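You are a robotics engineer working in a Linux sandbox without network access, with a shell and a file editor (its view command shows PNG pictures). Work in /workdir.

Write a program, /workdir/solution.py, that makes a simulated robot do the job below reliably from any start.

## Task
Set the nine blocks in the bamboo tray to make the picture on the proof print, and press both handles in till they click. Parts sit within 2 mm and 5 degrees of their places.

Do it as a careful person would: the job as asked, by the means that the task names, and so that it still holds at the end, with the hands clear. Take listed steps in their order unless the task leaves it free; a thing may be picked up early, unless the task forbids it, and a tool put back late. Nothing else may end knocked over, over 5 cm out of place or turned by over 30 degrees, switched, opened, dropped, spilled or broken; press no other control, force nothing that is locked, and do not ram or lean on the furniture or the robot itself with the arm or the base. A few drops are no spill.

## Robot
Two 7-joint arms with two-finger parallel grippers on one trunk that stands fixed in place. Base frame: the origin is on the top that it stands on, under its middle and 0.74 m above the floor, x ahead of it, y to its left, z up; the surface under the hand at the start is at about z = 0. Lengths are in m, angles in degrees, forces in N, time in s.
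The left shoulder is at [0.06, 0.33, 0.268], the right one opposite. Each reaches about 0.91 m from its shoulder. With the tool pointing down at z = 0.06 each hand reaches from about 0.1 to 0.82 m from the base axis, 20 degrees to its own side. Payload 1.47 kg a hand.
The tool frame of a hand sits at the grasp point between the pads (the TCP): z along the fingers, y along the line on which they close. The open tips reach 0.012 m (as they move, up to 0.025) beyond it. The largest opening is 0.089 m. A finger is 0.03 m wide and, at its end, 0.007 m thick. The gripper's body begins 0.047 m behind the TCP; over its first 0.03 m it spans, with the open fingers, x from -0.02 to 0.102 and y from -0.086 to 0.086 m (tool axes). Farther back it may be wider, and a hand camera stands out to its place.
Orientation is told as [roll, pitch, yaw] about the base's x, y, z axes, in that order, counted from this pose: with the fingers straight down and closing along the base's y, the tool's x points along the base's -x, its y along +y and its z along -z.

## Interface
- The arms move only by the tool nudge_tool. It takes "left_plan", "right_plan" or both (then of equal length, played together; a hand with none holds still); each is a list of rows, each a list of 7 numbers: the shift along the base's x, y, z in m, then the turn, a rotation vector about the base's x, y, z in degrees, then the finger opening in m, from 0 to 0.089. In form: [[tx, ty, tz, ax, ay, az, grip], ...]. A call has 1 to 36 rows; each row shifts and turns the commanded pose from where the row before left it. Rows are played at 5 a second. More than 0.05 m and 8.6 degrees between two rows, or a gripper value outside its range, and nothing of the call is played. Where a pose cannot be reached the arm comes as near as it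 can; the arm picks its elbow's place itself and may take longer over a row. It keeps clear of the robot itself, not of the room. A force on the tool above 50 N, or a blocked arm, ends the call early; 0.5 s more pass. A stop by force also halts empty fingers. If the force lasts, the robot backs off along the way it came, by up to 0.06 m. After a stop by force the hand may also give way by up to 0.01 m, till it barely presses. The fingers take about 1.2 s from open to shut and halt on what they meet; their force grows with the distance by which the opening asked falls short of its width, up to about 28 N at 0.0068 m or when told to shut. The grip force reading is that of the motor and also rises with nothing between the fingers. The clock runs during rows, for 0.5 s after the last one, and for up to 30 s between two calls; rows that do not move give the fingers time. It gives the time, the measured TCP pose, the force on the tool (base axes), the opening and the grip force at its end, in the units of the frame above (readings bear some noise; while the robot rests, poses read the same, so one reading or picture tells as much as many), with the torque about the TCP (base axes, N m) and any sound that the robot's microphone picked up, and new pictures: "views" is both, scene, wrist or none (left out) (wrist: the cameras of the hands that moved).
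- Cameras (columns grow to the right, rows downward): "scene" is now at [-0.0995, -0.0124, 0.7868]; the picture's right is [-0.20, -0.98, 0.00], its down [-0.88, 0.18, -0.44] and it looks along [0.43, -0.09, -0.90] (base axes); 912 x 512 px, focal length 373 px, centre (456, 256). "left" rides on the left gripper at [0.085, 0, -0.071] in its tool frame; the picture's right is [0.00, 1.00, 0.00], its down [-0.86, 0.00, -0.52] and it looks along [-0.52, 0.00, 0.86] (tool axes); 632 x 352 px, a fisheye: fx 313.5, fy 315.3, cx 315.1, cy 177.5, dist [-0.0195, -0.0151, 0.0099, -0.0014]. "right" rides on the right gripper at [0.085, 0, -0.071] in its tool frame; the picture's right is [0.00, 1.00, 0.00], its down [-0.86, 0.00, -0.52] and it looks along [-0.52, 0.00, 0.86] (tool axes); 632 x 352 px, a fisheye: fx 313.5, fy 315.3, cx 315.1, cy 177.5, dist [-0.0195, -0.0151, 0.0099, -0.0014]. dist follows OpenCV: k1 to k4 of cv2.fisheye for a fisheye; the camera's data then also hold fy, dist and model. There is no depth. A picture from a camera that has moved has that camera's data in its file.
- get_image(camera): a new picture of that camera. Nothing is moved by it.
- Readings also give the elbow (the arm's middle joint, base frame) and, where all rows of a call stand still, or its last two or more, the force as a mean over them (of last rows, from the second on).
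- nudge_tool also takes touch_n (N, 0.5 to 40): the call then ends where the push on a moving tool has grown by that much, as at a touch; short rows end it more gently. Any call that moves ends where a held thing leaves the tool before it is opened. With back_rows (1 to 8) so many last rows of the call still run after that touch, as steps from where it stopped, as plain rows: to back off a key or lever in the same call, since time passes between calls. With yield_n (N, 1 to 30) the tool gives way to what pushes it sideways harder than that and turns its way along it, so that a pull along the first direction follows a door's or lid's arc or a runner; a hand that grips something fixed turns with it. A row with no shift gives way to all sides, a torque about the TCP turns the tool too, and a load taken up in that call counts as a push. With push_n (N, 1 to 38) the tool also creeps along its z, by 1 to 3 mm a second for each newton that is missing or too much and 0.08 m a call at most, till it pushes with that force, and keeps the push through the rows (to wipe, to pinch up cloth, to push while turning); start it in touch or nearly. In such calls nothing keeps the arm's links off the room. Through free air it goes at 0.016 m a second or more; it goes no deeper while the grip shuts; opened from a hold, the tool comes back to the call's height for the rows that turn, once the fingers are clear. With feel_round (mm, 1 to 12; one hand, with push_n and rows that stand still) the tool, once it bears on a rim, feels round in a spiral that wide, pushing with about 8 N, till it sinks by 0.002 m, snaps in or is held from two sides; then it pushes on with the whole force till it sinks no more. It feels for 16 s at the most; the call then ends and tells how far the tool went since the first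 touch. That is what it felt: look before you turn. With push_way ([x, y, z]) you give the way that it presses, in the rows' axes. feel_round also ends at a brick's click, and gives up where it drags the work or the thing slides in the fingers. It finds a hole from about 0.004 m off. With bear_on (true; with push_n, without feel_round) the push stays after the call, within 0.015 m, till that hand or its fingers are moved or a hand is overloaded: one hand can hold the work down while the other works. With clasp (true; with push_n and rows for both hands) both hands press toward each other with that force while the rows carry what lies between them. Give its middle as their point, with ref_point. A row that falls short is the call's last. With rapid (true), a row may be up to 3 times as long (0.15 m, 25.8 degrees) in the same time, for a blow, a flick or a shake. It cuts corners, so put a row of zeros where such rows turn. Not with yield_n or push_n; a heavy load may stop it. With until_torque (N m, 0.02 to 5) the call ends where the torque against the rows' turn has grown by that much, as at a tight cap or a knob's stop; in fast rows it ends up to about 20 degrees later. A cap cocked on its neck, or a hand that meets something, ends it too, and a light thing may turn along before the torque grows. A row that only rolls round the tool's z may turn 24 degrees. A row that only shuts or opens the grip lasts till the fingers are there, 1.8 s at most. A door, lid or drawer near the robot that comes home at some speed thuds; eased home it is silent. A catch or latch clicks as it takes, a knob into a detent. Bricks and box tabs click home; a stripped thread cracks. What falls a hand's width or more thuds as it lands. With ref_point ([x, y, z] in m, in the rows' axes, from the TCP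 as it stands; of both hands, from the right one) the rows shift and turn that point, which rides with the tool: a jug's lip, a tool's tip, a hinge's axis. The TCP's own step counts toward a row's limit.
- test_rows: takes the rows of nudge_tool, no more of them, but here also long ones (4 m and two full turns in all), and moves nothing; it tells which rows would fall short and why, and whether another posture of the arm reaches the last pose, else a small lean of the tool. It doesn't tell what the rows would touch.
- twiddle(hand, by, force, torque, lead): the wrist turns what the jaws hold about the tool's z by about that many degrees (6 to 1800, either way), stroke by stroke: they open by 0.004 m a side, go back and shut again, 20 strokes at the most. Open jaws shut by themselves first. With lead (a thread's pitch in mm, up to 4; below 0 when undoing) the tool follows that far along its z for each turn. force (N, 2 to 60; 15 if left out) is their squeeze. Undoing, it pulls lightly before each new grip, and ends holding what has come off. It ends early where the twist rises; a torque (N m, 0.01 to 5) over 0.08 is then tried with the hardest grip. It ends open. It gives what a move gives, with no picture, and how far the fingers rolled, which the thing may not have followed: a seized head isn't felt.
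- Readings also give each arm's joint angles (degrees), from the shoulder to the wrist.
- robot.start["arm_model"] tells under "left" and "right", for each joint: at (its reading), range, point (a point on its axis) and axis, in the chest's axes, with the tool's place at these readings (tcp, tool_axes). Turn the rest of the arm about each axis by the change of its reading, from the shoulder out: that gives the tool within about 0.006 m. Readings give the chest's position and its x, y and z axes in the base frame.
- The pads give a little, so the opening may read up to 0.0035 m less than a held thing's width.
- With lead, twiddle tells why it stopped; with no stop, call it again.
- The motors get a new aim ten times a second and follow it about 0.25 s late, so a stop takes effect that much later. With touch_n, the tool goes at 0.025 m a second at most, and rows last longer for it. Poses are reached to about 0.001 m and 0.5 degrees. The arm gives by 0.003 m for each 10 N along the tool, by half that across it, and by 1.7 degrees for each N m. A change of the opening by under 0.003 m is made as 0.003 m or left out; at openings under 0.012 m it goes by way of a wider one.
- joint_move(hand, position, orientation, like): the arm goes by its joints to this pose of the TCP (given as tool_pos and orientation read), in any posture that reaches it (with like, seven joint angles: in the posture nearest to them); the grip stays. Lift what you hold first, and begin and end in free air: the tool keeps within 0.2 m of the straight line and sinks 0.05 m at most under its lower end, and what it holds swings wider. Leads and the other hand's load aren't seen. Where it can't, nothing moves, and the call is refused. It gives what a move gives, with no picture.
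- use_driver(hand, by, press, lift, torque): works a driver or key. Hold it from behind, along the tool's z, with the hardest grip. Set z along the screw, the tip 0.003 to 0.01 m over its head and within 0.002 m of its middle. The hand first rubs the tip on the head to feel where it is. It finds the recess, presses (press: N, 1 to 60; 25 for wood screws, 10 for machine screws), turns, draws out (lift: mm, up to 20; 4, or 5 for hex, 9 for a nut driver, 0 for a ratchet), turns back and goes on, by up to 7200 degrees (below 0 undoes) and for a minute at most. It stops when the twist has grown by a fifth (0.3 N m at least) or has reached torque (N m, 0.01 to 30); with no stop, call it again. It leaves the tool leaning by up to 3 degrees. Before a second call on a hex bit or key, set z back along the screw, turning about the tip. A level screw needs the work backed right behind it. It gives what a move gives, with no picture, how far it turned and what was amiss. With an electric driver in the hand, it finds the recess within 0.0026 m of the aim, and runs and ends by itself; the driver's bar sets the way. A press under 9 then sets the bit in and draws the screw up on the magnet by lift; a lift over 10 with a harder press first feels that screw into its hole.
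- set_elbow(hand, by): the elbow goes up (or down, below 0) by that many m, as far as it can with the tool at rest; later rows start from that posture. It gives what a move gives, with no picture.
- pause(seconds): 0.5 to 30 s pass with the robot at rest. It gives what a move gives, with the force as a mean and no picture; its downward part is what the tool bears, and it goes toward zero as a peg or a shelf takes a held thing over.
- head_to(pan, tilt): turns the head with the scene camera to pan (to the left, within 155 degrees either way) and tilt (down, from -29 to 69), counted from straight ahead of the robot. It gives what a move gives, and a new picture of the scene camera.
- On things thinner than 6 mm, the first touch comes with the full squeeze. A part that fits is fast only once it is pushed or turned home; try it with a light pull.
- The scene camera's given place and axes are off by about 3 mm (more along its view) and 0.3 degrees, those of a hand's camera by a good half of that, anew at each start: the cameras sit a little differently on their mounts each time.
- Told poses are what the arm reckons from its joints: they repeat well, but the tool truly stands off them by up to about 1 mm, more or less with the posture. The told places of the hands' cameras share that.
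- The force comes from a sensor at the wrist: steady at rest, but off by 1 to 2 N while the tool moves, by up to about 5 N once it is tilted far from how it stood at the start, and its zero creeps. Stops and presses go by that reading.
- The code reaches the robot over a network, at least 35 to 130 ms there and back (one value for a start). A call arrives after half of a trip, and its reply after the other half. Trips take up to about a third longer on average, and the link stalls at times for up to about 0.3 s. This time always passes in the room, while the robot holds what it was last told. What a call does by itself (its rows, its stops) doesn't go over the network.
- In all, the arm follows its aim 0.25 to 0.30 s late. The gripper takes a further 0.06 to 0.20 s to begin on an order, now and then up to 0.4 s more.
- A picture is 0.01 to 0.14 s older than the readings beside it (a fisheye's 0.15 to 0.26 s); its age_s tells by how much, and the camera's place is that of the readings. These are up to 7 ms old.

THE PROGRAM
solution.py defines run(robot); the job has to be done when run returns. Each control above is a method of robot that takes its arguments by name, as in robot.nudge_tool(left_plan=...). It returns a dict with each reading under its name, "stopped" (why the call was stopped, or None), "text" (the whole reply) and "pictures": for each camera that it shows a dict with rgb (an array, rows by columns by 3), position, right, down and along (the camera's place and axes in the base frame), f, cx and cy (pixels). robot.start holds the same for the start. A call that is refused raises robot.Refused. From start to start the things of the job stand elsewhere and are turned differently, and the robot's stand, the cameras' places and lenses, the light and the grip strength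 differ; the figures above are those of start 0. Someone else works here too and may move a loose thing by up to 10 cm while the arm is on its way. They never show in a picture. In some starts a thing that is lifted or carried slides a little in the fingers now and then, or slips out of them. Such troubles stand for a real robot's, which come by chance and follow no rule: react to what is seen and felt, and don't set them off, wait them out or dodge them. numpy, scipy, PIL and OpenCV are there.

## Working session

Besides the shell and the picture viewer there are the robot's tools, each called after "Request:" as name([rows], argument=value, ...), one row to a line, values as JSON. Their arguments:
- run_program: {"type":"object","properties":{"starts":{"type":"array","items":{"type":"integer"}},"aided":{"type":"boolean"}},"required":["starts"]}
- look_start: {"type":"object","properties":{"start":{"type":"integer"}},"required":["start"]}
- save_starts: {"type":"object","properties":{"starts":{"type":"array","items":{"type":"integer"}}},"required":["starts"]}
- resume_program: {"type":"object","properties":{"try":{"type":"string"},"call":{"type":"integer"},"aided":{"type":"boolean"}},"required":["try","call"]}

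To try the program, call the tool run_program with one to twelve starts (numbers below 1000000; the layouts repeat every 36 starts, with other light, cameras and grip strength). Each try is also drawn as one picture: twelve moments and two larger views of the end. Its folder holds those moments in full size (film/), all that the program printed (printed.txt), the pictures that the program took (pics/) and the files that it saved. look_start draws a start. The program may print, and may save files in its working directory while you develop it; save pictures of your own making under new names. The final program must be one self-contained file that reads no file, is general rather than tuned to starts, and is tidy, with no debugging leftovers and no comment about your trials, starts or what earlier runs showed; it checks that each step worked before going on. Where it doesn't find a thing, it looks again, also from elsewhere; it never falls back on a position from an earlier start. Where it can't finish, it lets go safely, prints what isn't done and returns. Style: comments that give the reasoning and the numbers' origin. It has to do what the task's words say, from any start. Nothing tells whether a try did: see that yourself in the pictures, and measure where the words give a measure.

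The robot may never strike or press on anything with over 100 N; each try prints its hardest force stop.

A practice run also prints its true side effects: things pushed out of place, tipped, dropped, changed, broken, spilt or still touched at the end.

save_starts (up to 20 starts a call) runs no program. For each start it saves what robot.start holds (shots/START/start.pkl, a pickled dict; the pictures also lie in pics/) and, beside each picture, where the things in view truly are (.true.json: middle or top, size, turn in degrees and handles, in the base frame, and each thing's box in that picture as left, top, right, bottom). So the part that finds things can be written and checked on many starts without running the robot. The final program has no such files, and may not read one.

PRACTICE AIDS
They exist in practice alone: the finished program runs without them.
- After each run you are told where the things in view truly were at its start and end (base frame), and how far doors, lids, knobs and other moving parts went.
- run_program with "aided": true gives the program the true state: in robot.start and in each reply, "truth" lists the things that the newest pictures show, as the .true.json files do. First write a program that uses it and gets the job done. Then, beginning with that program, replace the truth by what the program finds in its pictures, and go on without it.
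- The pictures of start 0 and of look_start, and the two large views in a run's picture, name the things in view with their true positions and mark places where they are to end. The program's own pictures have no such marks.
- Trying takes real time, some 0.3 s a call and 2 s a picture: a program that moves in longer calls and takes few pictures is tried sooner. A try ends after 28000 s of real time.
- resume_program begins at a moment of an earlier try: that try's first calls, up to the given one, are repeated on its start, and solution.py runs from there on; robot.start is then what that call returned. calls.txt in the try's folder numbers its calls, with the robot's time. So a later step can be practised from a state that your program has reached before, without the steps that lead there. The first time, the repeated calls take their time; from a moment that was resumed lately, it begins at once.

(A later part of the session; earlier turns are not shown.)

View /workdir/tmp/tray_sym.png

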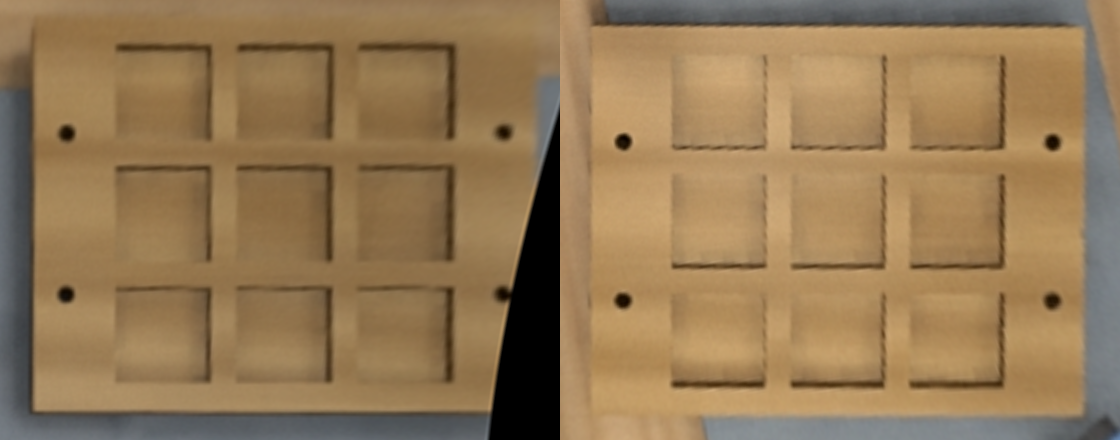

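Request:
run_program(starts=[172,173,174,175,176,177,178,179,180,181,183,184])

```text
start 172: the program ran to its end; ended at 945 s after 644 calls; force stops 0; side effects: none; picture: runs/051_start172/film.png
truly, at the start (base frame, m): bamboo tray middle [0.315, -0.1, 0.019], turned -90.0 degrees; blue picture block middle [0.066, -0.182, 0.006], turned 103.0 degrees; white picture block middle [0.521, 0.187, 0.006], turned 86.0 degrees; yellow picture block middle [0.116, 0.081, 0.006], turned 1.0 degrees; green picture block middle [0.25, -0.305, 0.017], turned -114.0 degrees; red picture block middle [0.395, 0.204, 0.017], turned 33.0 degrees; orange picture block middle [0.08, 0.194, 0.006], turned 136.0 degrees; teal picture block middle [0.511, -0.328, 0.006], turned -30.0 degrees; purple picture block middle [0.325, 0.124, 0.017], turned -61.0 degrees; pink picture block middle [0.403, 0.103, 0.017], turned -156.0 degrees; tray handle middle [0.359, -0.347, 0.018], turned 47.0 degrees; tray handle middle [0.251, -0.484, 0.007], turned 95.0 degrees; proof print middle [0.614, -0.103, 0.133], turned -86.0 degrees; picture work board middle [0.31, -0.1, 0.011], turned -90.0 degrees
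truly, at the end (base frame, m): bamboo tray middle [0.315, -0.1, 0.019], turned -90.0 degrees; blue picture block middle [0.375, -0.04, 0.029], turned -90.0 degrees; white picture block middle [0.375, -0.1, 0.029], turned -90.0 degrees; yellow picture block middle [0.375, -0.16, 0.029], turned -89.0 degrees; green picture block middle [0.315, -0.04, 0.029], turned -90.0 degrees; red picture block middle [0.314, -0.099, 0.029], turned -90.0 degrees; orange picture block middle [0.315, -0.16, 0.029], turned -90.0 degrees; teal picture block middle [0.254, -0.041, 0.029], turned -90.0 degrees; purple picture block middle [0.255, -0.1, 0.029], turned -90.0 degrees; pink picture block middle [0.255, -0.161, 0.029], turned -90.0 degrees; tray handle middle [0.315, -0.208, 0.041], turned 90.0 degrees; tray handle middle [0.315, 0.008, 0.041], turned 90.0 degrees; white printed t-shirt middle [0.236, 0.566, 0.024], its own corners (two of the hem, then the upper outer ends) [[0.229, 0.595, 0.001], [0.217, 0.573, 0.001], [0.259, 0.516, 0.001], [0.155, 0.582, 0.007]], the middle of its top edge [0.297, 0.566, 0.01], 23% lying open
Done: the nine blocks make the picture, and both handles have clicked home.

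start 173: the program ran to its end; ended at 1038 s after 665 calls; force stops 0; side effects: none; picture: runs/051_start173/film.png
truly, at the start (base frame, m): bamboo tray middle [0.315, 0.0, 0.019], turned -90.0 degrees; blue picture block middle [0.098, -0.166, 0.006], turned -107.0 degrees; white picture block middle [0.234, 0.296, 0.017], turned 45.0 degrees; yellow picture block middle [0.056, 0.178, 0.006], turned -38.0 degrees; green picture block middle [0.253, -0.402, 0.006], turned -27.0 degrees; red picture block middle [0.385, 0.206, 0.017], turned -40.0 degrees; orange picture block middle [0.228, 0.221, 0.017], turned 103.0 degrees; teal picture block middle [0.411, -0.265, 0.017], turned 172.0 degrees; purple picture block middle [0.462, 0.223, 0.012], turned -156.0 degrees; pink picture block middle [0.508, 0.353, 0.006], turned 60.0 degrees; tray handle middle [0.198, -0.128, 0.018], turned -166.0 degrees; tray handle middle [0.221, -0.289, 0.018], turned 13.0 degrees; proof print middle [0.602, -0.031, 0.133], turned -96.0 degrees; white printed t-shirt middle [0.236, 0.666, 0.024], its own corners (two of the hem, then the upper outer ends) [[0.229, 0.695, 0.001], [0.217, 0.673, 0.001], [0.259, 0.616, 0.001], [0.155, 0.682, 0.007]], the middle of its top edge [0.297, 0.666, 0.01], 23% lying open; picture work board middle [0.31, 0.0, 0.011], turned -90.0 degrees
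truly, at the end (base frame, m): bamboo tray middle [0.315, 0.0, 0.019], turned -90.0 degrees; blue picture block middle [0.376, 0.06, 0.029], turned -90.0 degrees; white picture block middle [0.375, 0.0, 0.029], turned -91.0 degrees; yellow picture block middle [0.375, -0.06, 0.029], turned -90.0 degrees; green picture block middle [0.315, 0.06, 0.029], turned -90.0 degrees; red picture block middle [0.315, -0.001, 0.029], turned -90.0 degrees; orange picture block middle [0.315, -0.059, 0.029], turned -90.0 degrees; teal picture block middle [0.256, 0.06, 0.029], turned -90.0 degrees; purple picture block middle [0.256, 0.001, 0.029], turned -90.0 degrees; pink picture block middle [0.255, -0.06, 0.029], turned -91.0 degrees; tray handle middle [0.315, -0.108, 0.041], turned 90.0 degrees; tray handle middle [0.315, 0.108, 0.041], turned -90.0 degrees
Done: the nine blocks make the picture, and both handles have clicked home.

start 174: the program ran to its end; ended at 985 s after 651 calls; force stops 0; side effects: none; picture: runs/051_start174/film.png
truly, at the start (base frame, m): bamboo tray middle [0.286, 0.017, 0.019], turned -94.0 degrees; blue picture block middle [0.268, -0.167, 0.017], turned -97.0 degrees; white picture block middle [0.478, 0.287, 0.006], turned -175.0 degrees; yellow picture block middle [0.335, 0.243, 0.017], turned 50.0 degrees; green picture block middle [0.133, -0.155, 0.014], turned 56.0 degrees; red picture block middle [0.3, 0.363, 0.017], turned -144.0 degrees; orange picture block middle [0.2, 0.21, 0.017], turned 29.0 degrees; teal picture block middle [0.364, -0.264, 0.017], turned 128.0 degrees; purple picture block middle [0.435, 0.171, 0.012], turned -96.0 degrees; pink picture block middle [0.216, 0.285, 0.017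], turned 138.0 degrees; tray handle middle [0.439, -0.196, 0.007], turned 52.0 degrees; tray handle middle [0.269, -0.382, 0.007], turned -157.0 degrees; proof print middle [0.57, -0.004, 0.133], turned -94.0 degrees; picture work board middle [0.281, 0.017, 0.011], turned -94.0 degrees; white printed t-shirt middle [0.236, 0.665, 0.024], its own corners (two of the hem, then the upper outer ends) [[0.229, 0.695, 0.001], [0.217, 0.673, 0.001], [0.26, 0.616, 0.001], [0.156, 0.681, 0.007]], the middle of its top edge [0.297, 0.666, 0.01], 23% lying open
truly, at the end (base frame, m): bamboo tray middle [0.287, 0.017, 0.019], turned -94.0 degrees; blue picture block middle [0.351, 0.073, 0.029], turned -94.0 degrees; white picture block middle [0.347, 0.012, 0.029], turned -94.0 degrees; yellow picture block middle [0.342, -0.048, 0.029], turned -94.0 degrees; green picture block middle [0.291, 0.077, 0.029], turned -94.0 degrees; red picture block middle [0.286, 0.017, 0.029], turned -94.0 degrees; orange picture block middle [0.282, -0.044, 0.029], turned -94.0 degrees; teal picture block middle [0.231, 0.081, 0.029], turned -94.0 degrees; purple picture block middle [0.226, 0.022, 0.029], turned -94.0 degrees; pink picture block middle [0.222, -0.038, 0.029], turned -94.0 degrees; tray handle middle [0.279, -0.091, 0.041], turned -94.0 degrees; tray handle middle [0.295, 0.124, 0.041], turned -94.0 degrees
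Done: the nine blocks make the picture, and both handles have clicked home.

start 175: the program ran to its end; ended at 1020 s after 684 calls; force stops 0; side effects: none; picture: runs/051_start175/film.png
truly, at the start (base frame, m): bamboo tray middle [0.265, -0.15, 0.019], turned -90.0 degrees; blue picture block middle [0.383, -0.35, 0.017], turned -5.0 degrees; white picture block middle [0.279, 0.165, 0.017], turned -95.0 degrees; yellow picture block middle [0.334, 0.24, 0.006], turned -113.0 degrees; green picture block middle [-0.001, -0.206, 0.006], turned -76.0 degrees; red picture block middle [0.163, 0.127, 0.017], turned 71.0 degrees; orange picture block middle [0.159, 0.046, 0.017], turned 167.0 degrees; teal picture block middle [0.224, -0.519, 0.012], turned 91.0 degrees; purple picture block middle [0.413, -0.056, 0.011], turned 73.0 degrees; pink picture block middle [0.446, 0.118, 0.006], turned -164.0 degrees; tray handle middle [0.26, -0.412, 0.035], turned -90.0 degrees; tray handle middle [0.292, -0.548, 0.013], turned -90.0 degrees; proof print middle [0.557, -0.094, 0.133], turned -87.0 degrees; picture work board middle [0.26, -0.15, 0.011], turned -90.0 degrees; white printed t-shirt middle [0.186, 0.515, 0.024], its own corners (two of the hem, then the upper outer ends) [[0.179, 0.545, 0.001], [0.167, 0.523, 0.001], [0.21, 0.466, 0.001], [0.106, 0.531, 0.007]], the middle of its top edge [0.247, 0.516, 0.01], 23% lying open
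truly, at the end (base frame, m): bamboo tray middle [0.265, -0.15, 0.019], turned -90.0 degrees; blue picture block middle [0.324, -0.09, 0.029], turned -90.0 degrees; white picture block middle [0.325, -0.15, 0.029], turned -90.0 degrees; yellow picture block middle [0.325, -0.21, 0.029], turned -90.0 degrees; green picture block middle [0.265, -0.09, 0.029], turned -90.0 degrees; red picture block middle [0.265, -0.15, 0.029], turned -90.0 degrees; orange picture block middle [0.265, -0.211, 0.029], turned -90.0 degrees; teal picture block middle [0.205, -0.09, 0.029], turned -90.0 degrees; purple picture block middle [0.205, -0.15, 0.029], turned -90.0 degrees; pink picture block middle [0.205, -0.21, 0.029], turned -90.0 degrees; tray handle middle [0.265, -0.258, 0.041], turned -90.0 degrees; tray handle middle [0.265, -0.042, 0.041], turned -90.0 degrees; white printed t-shirt middle [0.186, 0.515, 0.024], its own corners (two of the hem, then the upper outer ends) [[0.179, 0.545, 0.001], [0.167, 0.523, 0.001], [0.21, 0.466, 0.001], [0.106, 0.531, 0.007]], the middle of its top edge [0.247, 0.516, 0.01], 23% lying open; picture work board middle [0.26, -0.15, 0.011], turned -90.0 degrees
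Done: the nine blocks make the picture, and both handles have clicked home.

start 176: the program ran to its end; ended at 985 s after 639 calls; force stops 0; side effects: none; picture: runs/051_start176/film.png
truly, at the start (base frame, m): bamboo tray middle [0.315, -0.2, 0.019], turned -90.0 degrees; blue picture block middle [0.473, -0.123, 0.006], turned 1.0 degrees; white picture block middle [0.319, 0.031, 0.017], turned 93.0 degrees; yellow picture block middle [0.268, 0.146, 0.017], turned 37.0 degrees; green picture block middle [0.164, -0.415, 0.012], turned 31.0 degrees; red picture block middle [0.544, -0.03, 0.006], turned 99.0 degrees; orange picture block middle [0.178, 0.079, 0.015], turned -173.0 degrees; teal picture block middle [0.449, -0.531, 0.013], turned 97.0 degrees; purple picture block middle [0.029, -0.118, 0.006], turned -108.0 degrees; pink picture block middle [0.456, -0.006, 0.012], turned -73.0 degrees; tray handle middle [0.285, -0.588, 0.007], turned -80.0 degrees; tray handle middle [0.392, -0.503, 0.018], turned -22.0 degrees; proof print middle [0.613, -0.251, 0.133], turned -92.0 degrees; picture work board middle [0.31, -0.2, 0.011], turned -90.0 degrees
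truly, at the end (base frame, m): bamboo tray middle [0.315, -0.2, 0.019], turned -90.0 degrees; blue picture block middle [0.375, -0.14, 0.029], turned -90.0 degrees; white picture block middle [0.375, -0.199, 0.029], turned -90.0 degrees; yellow picture block middle [0.375, -0.26, 0.029], turned -90.0 degrees; green picture block middle [0.314, -0.14, 0.029], turned -90.0 degrees; red picture block middle [0.315, -0.2, 0.029], turned -89.0 degrees; orange picture block middle [0.314, -0.26, 0.029], turned -90.0 degrees; teal picture block middle [0.255, -0.14, 0.029], turned -90.0 degrees; purple picture block middle [0.255, -0.199, 0.029], turned -89.0 degrees; pink picture block middle [0.255, -0.26, 0.029], turned -90.0 degrees; tray handle middle [0.315, -0.092, 0.041], turned -90.0 degrees; tray handle middle [0.315, -0.308, 0.041], turned -90.0 degrees; white printed t-shirt middle [0.236, 0.466, 0.024], its own corners (two of the hem, then the upper outer ends) [[0.229, 0.495, 0.001], [0.217, 0.473, 0.001], [0.259, 0.416, 0.001], [0.156, 0.482, 0.007]], the middle of its top edge [0.297, 0.466, 0.01], 23% lying open; picture work board middle [0.31, -0.2, 0.011], turned -90.0 degrees
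Done: the nine blocks make the picture, and both handles have clicked home.

start 177: the program ran to its end; ended at 1054 s after 659 calls; force stops 0; side effects: none; picture: runs/051_start177/film.png
truly, at the start (base frame, m): bamboo tray middle [0.271, 0.005, 0.019], turned 78.0 degrees; blue picture block middle [0.465, -0.253, 0.006], turned -83.0 degrees; white picture block middle [0.196, 0.219, 0.017], turned 0.0 degrees; yellow picture block middle [0.495, 0.265, 0.006], turned 21.0 degrees; green picture block middle [0.259, -0.199, 0.017], turned 176.0 degrees; red picture block middle [0.496, 0.18, 0.006], turned 157.0 degrees; orange picture block middle [0.346, 0.333, 0.017], turned 47.0 degrees; teal picture block middle [0.119, -0.094, 0.006], turned -91.0 degrees; purple picture block middle [0.375, 0.232, 0.017], turned 67.0 degrees; pink picture block middle [0.298, 0.23, 0.017], turned 142.0 degrees; tray handle middle [0.169, -0.238, 0.018], turned 152.0 degrees; tray handle middle [0.263, -0.39, 0.007], turned 71.0 degrees; proof print middle [0.622, -0.043, 0.133], turned -90.0 degrees; white printed t-shirt middle [0.236, 0.665, 0.024], its own corners (two of the hem, then the upper outer ends) [[0.229, 0.695, 0.001], [0.217, 0.673, 0.001], [0.26, 0.616, 0.001], [0.156, 0.681, 0.007]], the middle of its top edge [0.297, 0.666, 0.01], 23% lying open; picture work board middle [0.289, -0.004, 0.011], turned -93.0 degrees
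truly, at the end (base frame, m): bamboo tray middle [0.271, 0.004, 0.019], turned 78.0 degrees; blue picture block middle [0.341, 0.051, 0.029], turned -102.0 degrees; white picture block middle [0.33, -0.008, 0.029], turned -102.0 degrees; yellow picture block middle [0.318, -0.066, 0.029], turned -102.0 degrees; green picture block middle [0.283, 0.063, 0.029], turned -102.0 degrees; red picture block middle [0.272, 0.005, 0.029], turned -102.0 degrees; orange picture block middle [0.26, -0.055, 0.029], turned -102.0 degrees; teal picture block middle [0.225, 0.076, 0.029], turned -101.0 degrees; purple picture block middle [0.212, 0.017, 0.029], turned -102.0 degrees; pink picture block middle [0.2, -0.042, 0.029], turned -102.0 degrees; tray handle middle [0.249, -0.101, 0.041], turned 78.0 degrees; tray handle middle [0.293, 0.11, 0.041], turned 78.0 degrees
Done: the nine blocks make the picture, and both handles have clicked home.

start 178: the program ran to its end; ended at 1113 s after 765 calls; force stops 0; side effects: none; picture: runs/051_start178/film.png
truly, at the start (base frame, m): bamboo tray middle [0.267, -0.133, 0.018], turned -9.0 degrees; blue picture block middle [0.459, -0.22, 0.012], turned -21.0 degrees; white picture block middle [0.245, 0.253, 0.013], turned -78.0 degrees; yellow picture block middle [0.208, 0.048, 0.017], turned -162.0 degrees; green picture block middle [0.343, -0.301, 0.017], turned 52.0 degrees; red picture block middle [0.366, 0.029, 0.017], turned -52.0 degrees; orange picture block middle [0.471, 0.191, 0.012], turned -43.0 degrees; teal picture block middle [0.426, -0.324, 0.017], turned 101.0 degrees; purple picture block middle [0.081, 0.094, 0.006], turned -111.0 degrees; pink picture block middle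 [0.278, 0.055, 0.017], turned -96.0 degrees; tray handle middle [0.43, -0.41, 0.018], turned -48.0 degrees; tray handle middle [0.292, -0.513, 0.007], turned -130.0 degrees; picture work board middle [0.313, -0.115, 0.011], turned -92.0 degrees; proof print middle [0.621, -0.117, 0.133], turned -89.0 degrees
truly, at the end (base frame, m): bamboo tray middle [0.268, -0.133, 0.018], turned -9.0 degrees; blue picture block middle [0.218, -0.065, 0.027], turned -9.0 degrees; white picture block middle [0.277, -0.074, 0.028], turned -9.0 degrees; yellow picture block middle [0.336, -0.083, 0.029], turned -9.0 degrees; green picture block middle [0.208, -0.124, 0.027], turned -9.0 degrees; red picture block middle [0.267, -0.132, 0.028], turned -9.0 degrees; orange picture block middle [0.326, -0.142, 0.029], turned -9.0 degrees; teal picture block middle [0.198, -0.183, 0.027], turned -9.0 degrees; purple picture block middle [0.258, -0.193, 0.028], turned -9.0 degrees; pink picture block middle [0.318, -0.201, 0.029], turned -9.0 degrees; tray handle middle [0.374, -0.149, 0.041], turned -9.0 degrees; tray handle middle [0.161, -0.116, 0.039], turned 171.0 degrees; white printed t-shirt middle [0.236, 0.566, 0.024], its own corners (two of the hem, then the upper outer ends) [[0.229, 0.595, 0.001], [0.217, 0.573, 0.001], [0.259, 0.516, 0.001], [0.155, 0.582, 0.007]], the middle of its top edge [0.297, 0.566, 0.01], 23% lying open
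Done: the nine blocks make the picture, and both handles have clicked home.

start 179: the program ran to its end; ended at 868 s after 609 calls; force stops 0; side effects: none; picture: runs/051_start179/film.png
truly, at the start (base frame, m): bamboo tray middle [0.33, -0.064, 0.019], turned -89.0 degrees; blue picture block middle [0.188, -0.178, 0.013], turned -18.0 degrees; white picture block middle [0.177, 0.112, 0.012], turned 49.0 degrees; yellow picture block middle [0.433, 0.147, 0.017], turned 120.0 degrees; green picture block middle [0.361, -0.24, 0.017], turned -115.0 degrees; red picture block middle [0.092, 0.108, 0.006], turned -152.0 degrees; orange picture block middle [0.258, 0.152, 0.017], turned 174.0 degrees; teal picture block middle [0.214, -0.33, 0.017], turned -162.0 degrees; purple picture block middle [0.567, 0.203, 0.006], turned 111.0 degrees; pink picture block middle [0.327, 0.23, 0.017], turned -37.0 degrees; tray handle middle [0.484, -0.267, 0.007], turned 175.0 degrees; tray handle middle [0.357, -0.344, 0.035], turned -164.0 degrees; proof print middle [0.602, -0.034, 0.133], turned -85.0 degrees; picture work board middle [0.325, -0.064, 0.011], turned -89.0 degrees
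truly, at the end (base frame, m): bamboo tray middle [0.33, -0.064, 0.019], turned -89.0 degrees; blue picture block middle [0.39, -0.004, 0.029], turned -88.0 degrees; white picture block middle [0.391, -0.064, 0.029], turned -89.0 degrees; yellow picture block middle [0.391, -0.124, 0.029], turned -89.0 degrees; green picture block middle [0.33, -0.004, 0.029], turned -89.0 degrees; red picture block middle [0.331, -0.064, 0.029], turned -90.0 degrees; orange picture block middle [0.331, -0.124, 0.029], turned -90.0 degrees; teal picture block middle [0.27, -0.004, 0.029], turned -89.0 degrees; purple picture block middle [0.27, -0.065, 0.029], turned -90.0 degrees; pink picture block middle [0.271, -0.125, 0.029], turned -89.0 degrees; tray handle middle [0.331, -0.172, 0.041], turned 90.0 degrees; tray handle middle [0.329, 0.044, 0.041], turned -89.0 degrees
Done: the nine blocks make the picture, and both handles have clicked home.

start 180: the program ran to its end; ended at 1008 s after 649 calls; force stops 0; side effects: none; picture: runs/051_start180/film.png
truly, at the start (base frame, m): bamboo tray middle [0.265, -0.05, 0.019], turned -90.0 degrees; blue picture block middle [-0.009, -0.202, 0.006], turned 151.0 degrees; white picture block middle [0.315, 0.131, 0.017], turned -159.0 degrees; yellow picture block middle [0.222, 0.151, 0.017], turned -47.0 degrees; green picture block middle [0.243, -0.212, 0.017], turned 83.0 degrees; red picture block middle [0.418, 0.148, 0.006], turned -171.0 degrees; orange picture block middle [0.145, 0.125, 0.017], turned 13.0 degrees; teal picture block middle [0.297, -0.472, 0.006], turned 91.0 degrees; purple picture block middle [0.206, 0.303, 0.016], turned -63.0 degrees; pink picture block middle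 [0.291, 0.259, 0.017], turned -5.0 degrees; tray handle middle [0.198, -0.44, 0.013], turned -57.0 degrees; tray handle middle [0.346, -0.308, 0.018], turned 15.0 degrees; proof print middle [0.556, 0.012, 0.133], turned -90.0 degrees; picture work board middle [0.26, -0.05, 0.011], turned -90.0 degrees
truly, at the end (base frame, m): bamboo tray middle [0.265, -0.05, 0.019], turned -90.0 degrees; blue picture block middle [0.324, 0.01, 0.029], turned -89.0 degrees; white picture block middle [0.325, -0.051, 0.029], turned -90.0 degrees; yellow picture block middle [0.325, -0.111, 0.029], turned -90.0 degrees; green picture block middle [0.265, 0.01, 0.029], turned -90.0 degrees; red picture block middle [0.265, -0.05, 0.029], turned -90.0 degrees; orange picture block middle [0.265, -0.11, 0.029], turned -90.0 degrees; teal picture block middle [0.205, 0.01, 0.029], turned -90.0 degrees; purple picture block middle [0.205, -0.051, 0.029], turned -90.0 degrees; pink picture block middle [0.205, -0.111, 0.029], turned -90.0 degrees; tray handle middle [0.265, -0.158, 0.041], turned 90.0 degrees; tray handle middle [0.265, 0.058, 0.041], turned 90.0 degrees
Done: the nine blocks make the picture, and both handles have clicked home.

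start 181: the program ran to its end; ended at 896 s after 629 calls; force stops 0; side effects: none; picture: runs/051_start181/film.png
truly, at the start (base frame, m): bamboo tray middle [0.353, -0.112, 0.018], turned 178.0 degrees; blue picture block middle [0.31, -0.285, 0.017], turned -93.0 degrees; white picture block middle [0.266, 0.108, 0.017], turned 121.0 degrees; yellow picture block middle [0.454, 0.124, 0.012], turned 179.0 degrees; green picture block middle [0.036, -0.183, 0.006], turned 156.0 degrees; red picture block middle [0.451, 0.062, 0.013], turned -5.0 degrees; orange picture block middle [0.138, -0.189, 0.006], turned -125.0 degrees; teal picture block middle [0.509, -0.348, 0.006], turned -161.0 degrees; purple picture block middle [0.378, 0.053, 0.017], turned 152.0 degrees; pink picture block middle [0.097, 0.076, 0.006], turned -12.0 degrees; tray handle middle [0.31, -0.362, 0.035], turned -90.0 degrees; tray handle middle [0.202, -0.413, 0.018], turned 140.0 degrees; picture work board middle [0.31, -0.1, 0.011], turned -90.0 degrees; proof print middle [0.605, -0.119, 0.133], turned -87.0 degrees
truly, at the end (base frame, m): bamboo tray middle [0.353, -0.112, 0.018], turned 178.0 degrees; blue picture block middle [0.296, -0.05, 0.029], turned -2.0 degrees; white picture block middle [0.355, -0.052, 0.028], turned -2.0 degrees; yellow picture block middle [0.416, -0.054, 0.027], turned -2.0 degrees; green picture block middle [0.294, -0.11, 0.029], turned -1.0 degrees; red picture block middle [0.353, -0.111, 0.028], turned -2.0 degrees; orange picture block middle [0.414, -0.114, 0.027], turned -2.0 degrees; teal picture block middle [0.292, -0.17, 0.029], turned -1.0 degrees; purple picture block middle [0.352, -0.171, 0.028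], turned -2.0 degrees; pink picture block middle [0.412, -0.173, 0.027], turned -1.0 degrees; tray handle middle [0.462, -0.115, 0.039], turned -2.0 degrees; tray handle middle [0.246, -0.109, 0.041], turned 178.0 degrees; white printed t-shirt middle [0.236, 0.565, 0.024], its own corners (two of the hem, then the upper outer ends) [[0.229, 0.595, 0.001], [0.217, 0.573, 0.001], [0.26, 0.516, 0.001], [0.156, 0.581, 0.007]], the middle of its top edge [0.297, 0.566, 0.01], 23% lying open
Done: the nine blocks make the picture, and both handles have clicked home.

start 183: the program ran to its end; ended at 991 s after 615 calls; force stops 0; side effects: none; picture: runs/051_start183/film.png
truly, at the start (base frame, m): bamboo tray middle [0.276, 0.011, 0.019], turned 19.0 degrees; blue picture block middle [0.052, -0.19, 0.006], turned 61.0 degrees; white picture block middle [0.287, 0.392, 0.006], turned 127.0 degrees; yellow picture block middle [0.426, 0.34, 0.017], turned 33.0 degrees; green picture block middle [0.493, -0.231, 0.006], turned 71.0 degrees; red picture block middle [0.501, 0.183, 0.006], turned 16.0 degrees; orange picture block middle [0.291, 0.301, 0.017], turned -122.0 degrees; teal picture block middle [0.242, -0.172, 0.017], turned 102.0 degrees; purple picture block middle [0.311, 0.224, 0.017], turned 32.0 degrees; pink picture block middle [0.126, 0.203, 0.006], turned 108.0 degrees; tray handle middle [0.257, -0.377, 0.011], turned -75.0 degrees; tray handle middle [0.257, -0.241, 0.033], turned 104.0 degrees; picture work board middle [0.31, 0.0, 0.011], turned -90.0 degrees; proof print middle [0.621, -0.032, 0.133], turned -89.0 degrees; white printed t-shirt middle [0.236, 0.665, 0.024], its own corners (two of the hem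, then the upper outer ends) [[0.229, 0.695, 0.001], [0.217, 0.673, 0.001], [0.26, 0.616, 0.001], [0.156, 0.681, 0.007]], the middle of its top edge [0.297, 0.666, 0.01], 23% lying open
truly, at the end (base frame, m): bamboo tray middle [0.276, 0.011, 0.019], turned 19.0 degrees; blue picture block middle [0.352, -0.026, 0.029], turned -161.0 degrees; white picture block middle [0.297, -0.046, 0.029], turned -161.0 degrees; yellow picture block middle [0.239, -0.066, 0.029], turned -161.0 degrees; green picture block middle [0.333, 0.031, 0.029], turned -161.0 degrees; red picture block middle [0.276, 0.011, 0.029], turned -161.0 degrees; orange picture block middle [0.219, -0.009, 0.029], turned -161.0 degrees; teal picture block middle [0.313, 0.088, 0.029], turned -161.0 degrees; purple picture block middle [0.257, 0.067, 0.029], turned -160.0 degrees; pink picture block middle [0.2, 0.048, 0.029], turned -161.0 degrees; tray handle middle [0.378, 0.047, 0.041], turned -160.0 degrees; tray handle middle [0.174, -0.025, 0.041], turned -161.0 degrees
Done: the nine blocks make the picture, and both handles have clicked home.

start 184: the program ran to its end; ended at 933 s after 660 calls; force stops 0; side effects: none; picture: runs/051_start184/film.png
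truly, at the start (base frame, m): bamboo tray middle [0.352, -0.087, 0.019], turned -89.0 degrees; blue picture block middle [0.043, -0.192, 0.006], turned -50.0 degrees; white picture block middle [0.305, 0.19, 0.017], turned 73.0 degrees; yellow picture block middle [0.044, 0.143, 0.006], turned 109.0 degrees; green picture block middle [0.283, -0.294, 0.017], turned 52.0 degrees; red picture block middle [0.292, 0.255, 0.017], turned 177.0 degrees; orange picture block middle [0.306, 0.088, 0.017], turned -164.0 degrees; teal picture block middle [0.243, -0.512, 0.006], turned 79.0 degrees; purple picture block middle [0.442, 0.139, 0.017], turned 44.0 degrees; pink picture block middle [0.447, 0.235, 0.017], turned -95.0 degrees; tray handle middle [0.447, -0.331, 0.018], turned 166.0 degrees; tray handle middle [0.457, -0.399, 0.018], turned 55.0 degrees; proof print middle [0.605, -0.042, 0.133], turned -84.0 degrees; picture work board middle [0.347, -0.087, 0.011], turned -89.0 degrees; white printed t-shirt middle [0.236, 0.566, 0.024], its own corners (two of the hem, then the upper outer ends) [[0.229, 0.595, 0.001], [0.217, 0.573, 0.001], [0.259, 0.516, 0.001], [0.155, 0.582, 0.007]], the middle of its top edge [0.297, 0.566, 0.01], 23% lying open
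truly, at the end (base frame, m): bamboo tray middle [0.353, -0.087, 0.019], turned -89.0 degrees; blue picture block middle [0.412, -0.025, 0.029], turned -89.0 degrees; white picture block middle [0.412, -0.085, 0.029], turned -89.0 degrees; yellow picture block middle [0.414, -0.145, 0.029], turned -89.0 degrees; green picture block middle [0.352, -0.026, 0.029], turned -88.0 degrees; red picture block middle [0.353, -0.087, 0.029], turned -89.0 degrees; orange picture block middle [0.353, -0.147, 0.029], turned -89.0 degrees; teal picture block middle [0.292, -0.027, 0.029], turned -88.0 degrees; purple picture block middle [0.293, -0.087, 0.029], turned -89.0 degrees; pink picture block middle [0.293, -0.148, 0.029], turned -89.0 degrees; tray handle middle [0.354, -0.195, 0.041], turned -89.0 degrees; tray handle middle [0.351, 0.021, 0.041], turned -89.0 degrees; white printed t-shirt middle [0.236, 0.566, 0.024], its own corners (two of the hem, then the upper outer ends) [[0.229, 0.595, 0.001], [0.217, 0.573, 0.001], [0.259, 0.516, 0.001], [0.155, 0.582, 0.007]], the middle of its top edge [0.297, 0.566, 0.01], 23% lying open
Done: the nine blocks make the picture, and both handles have clicked home.
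```

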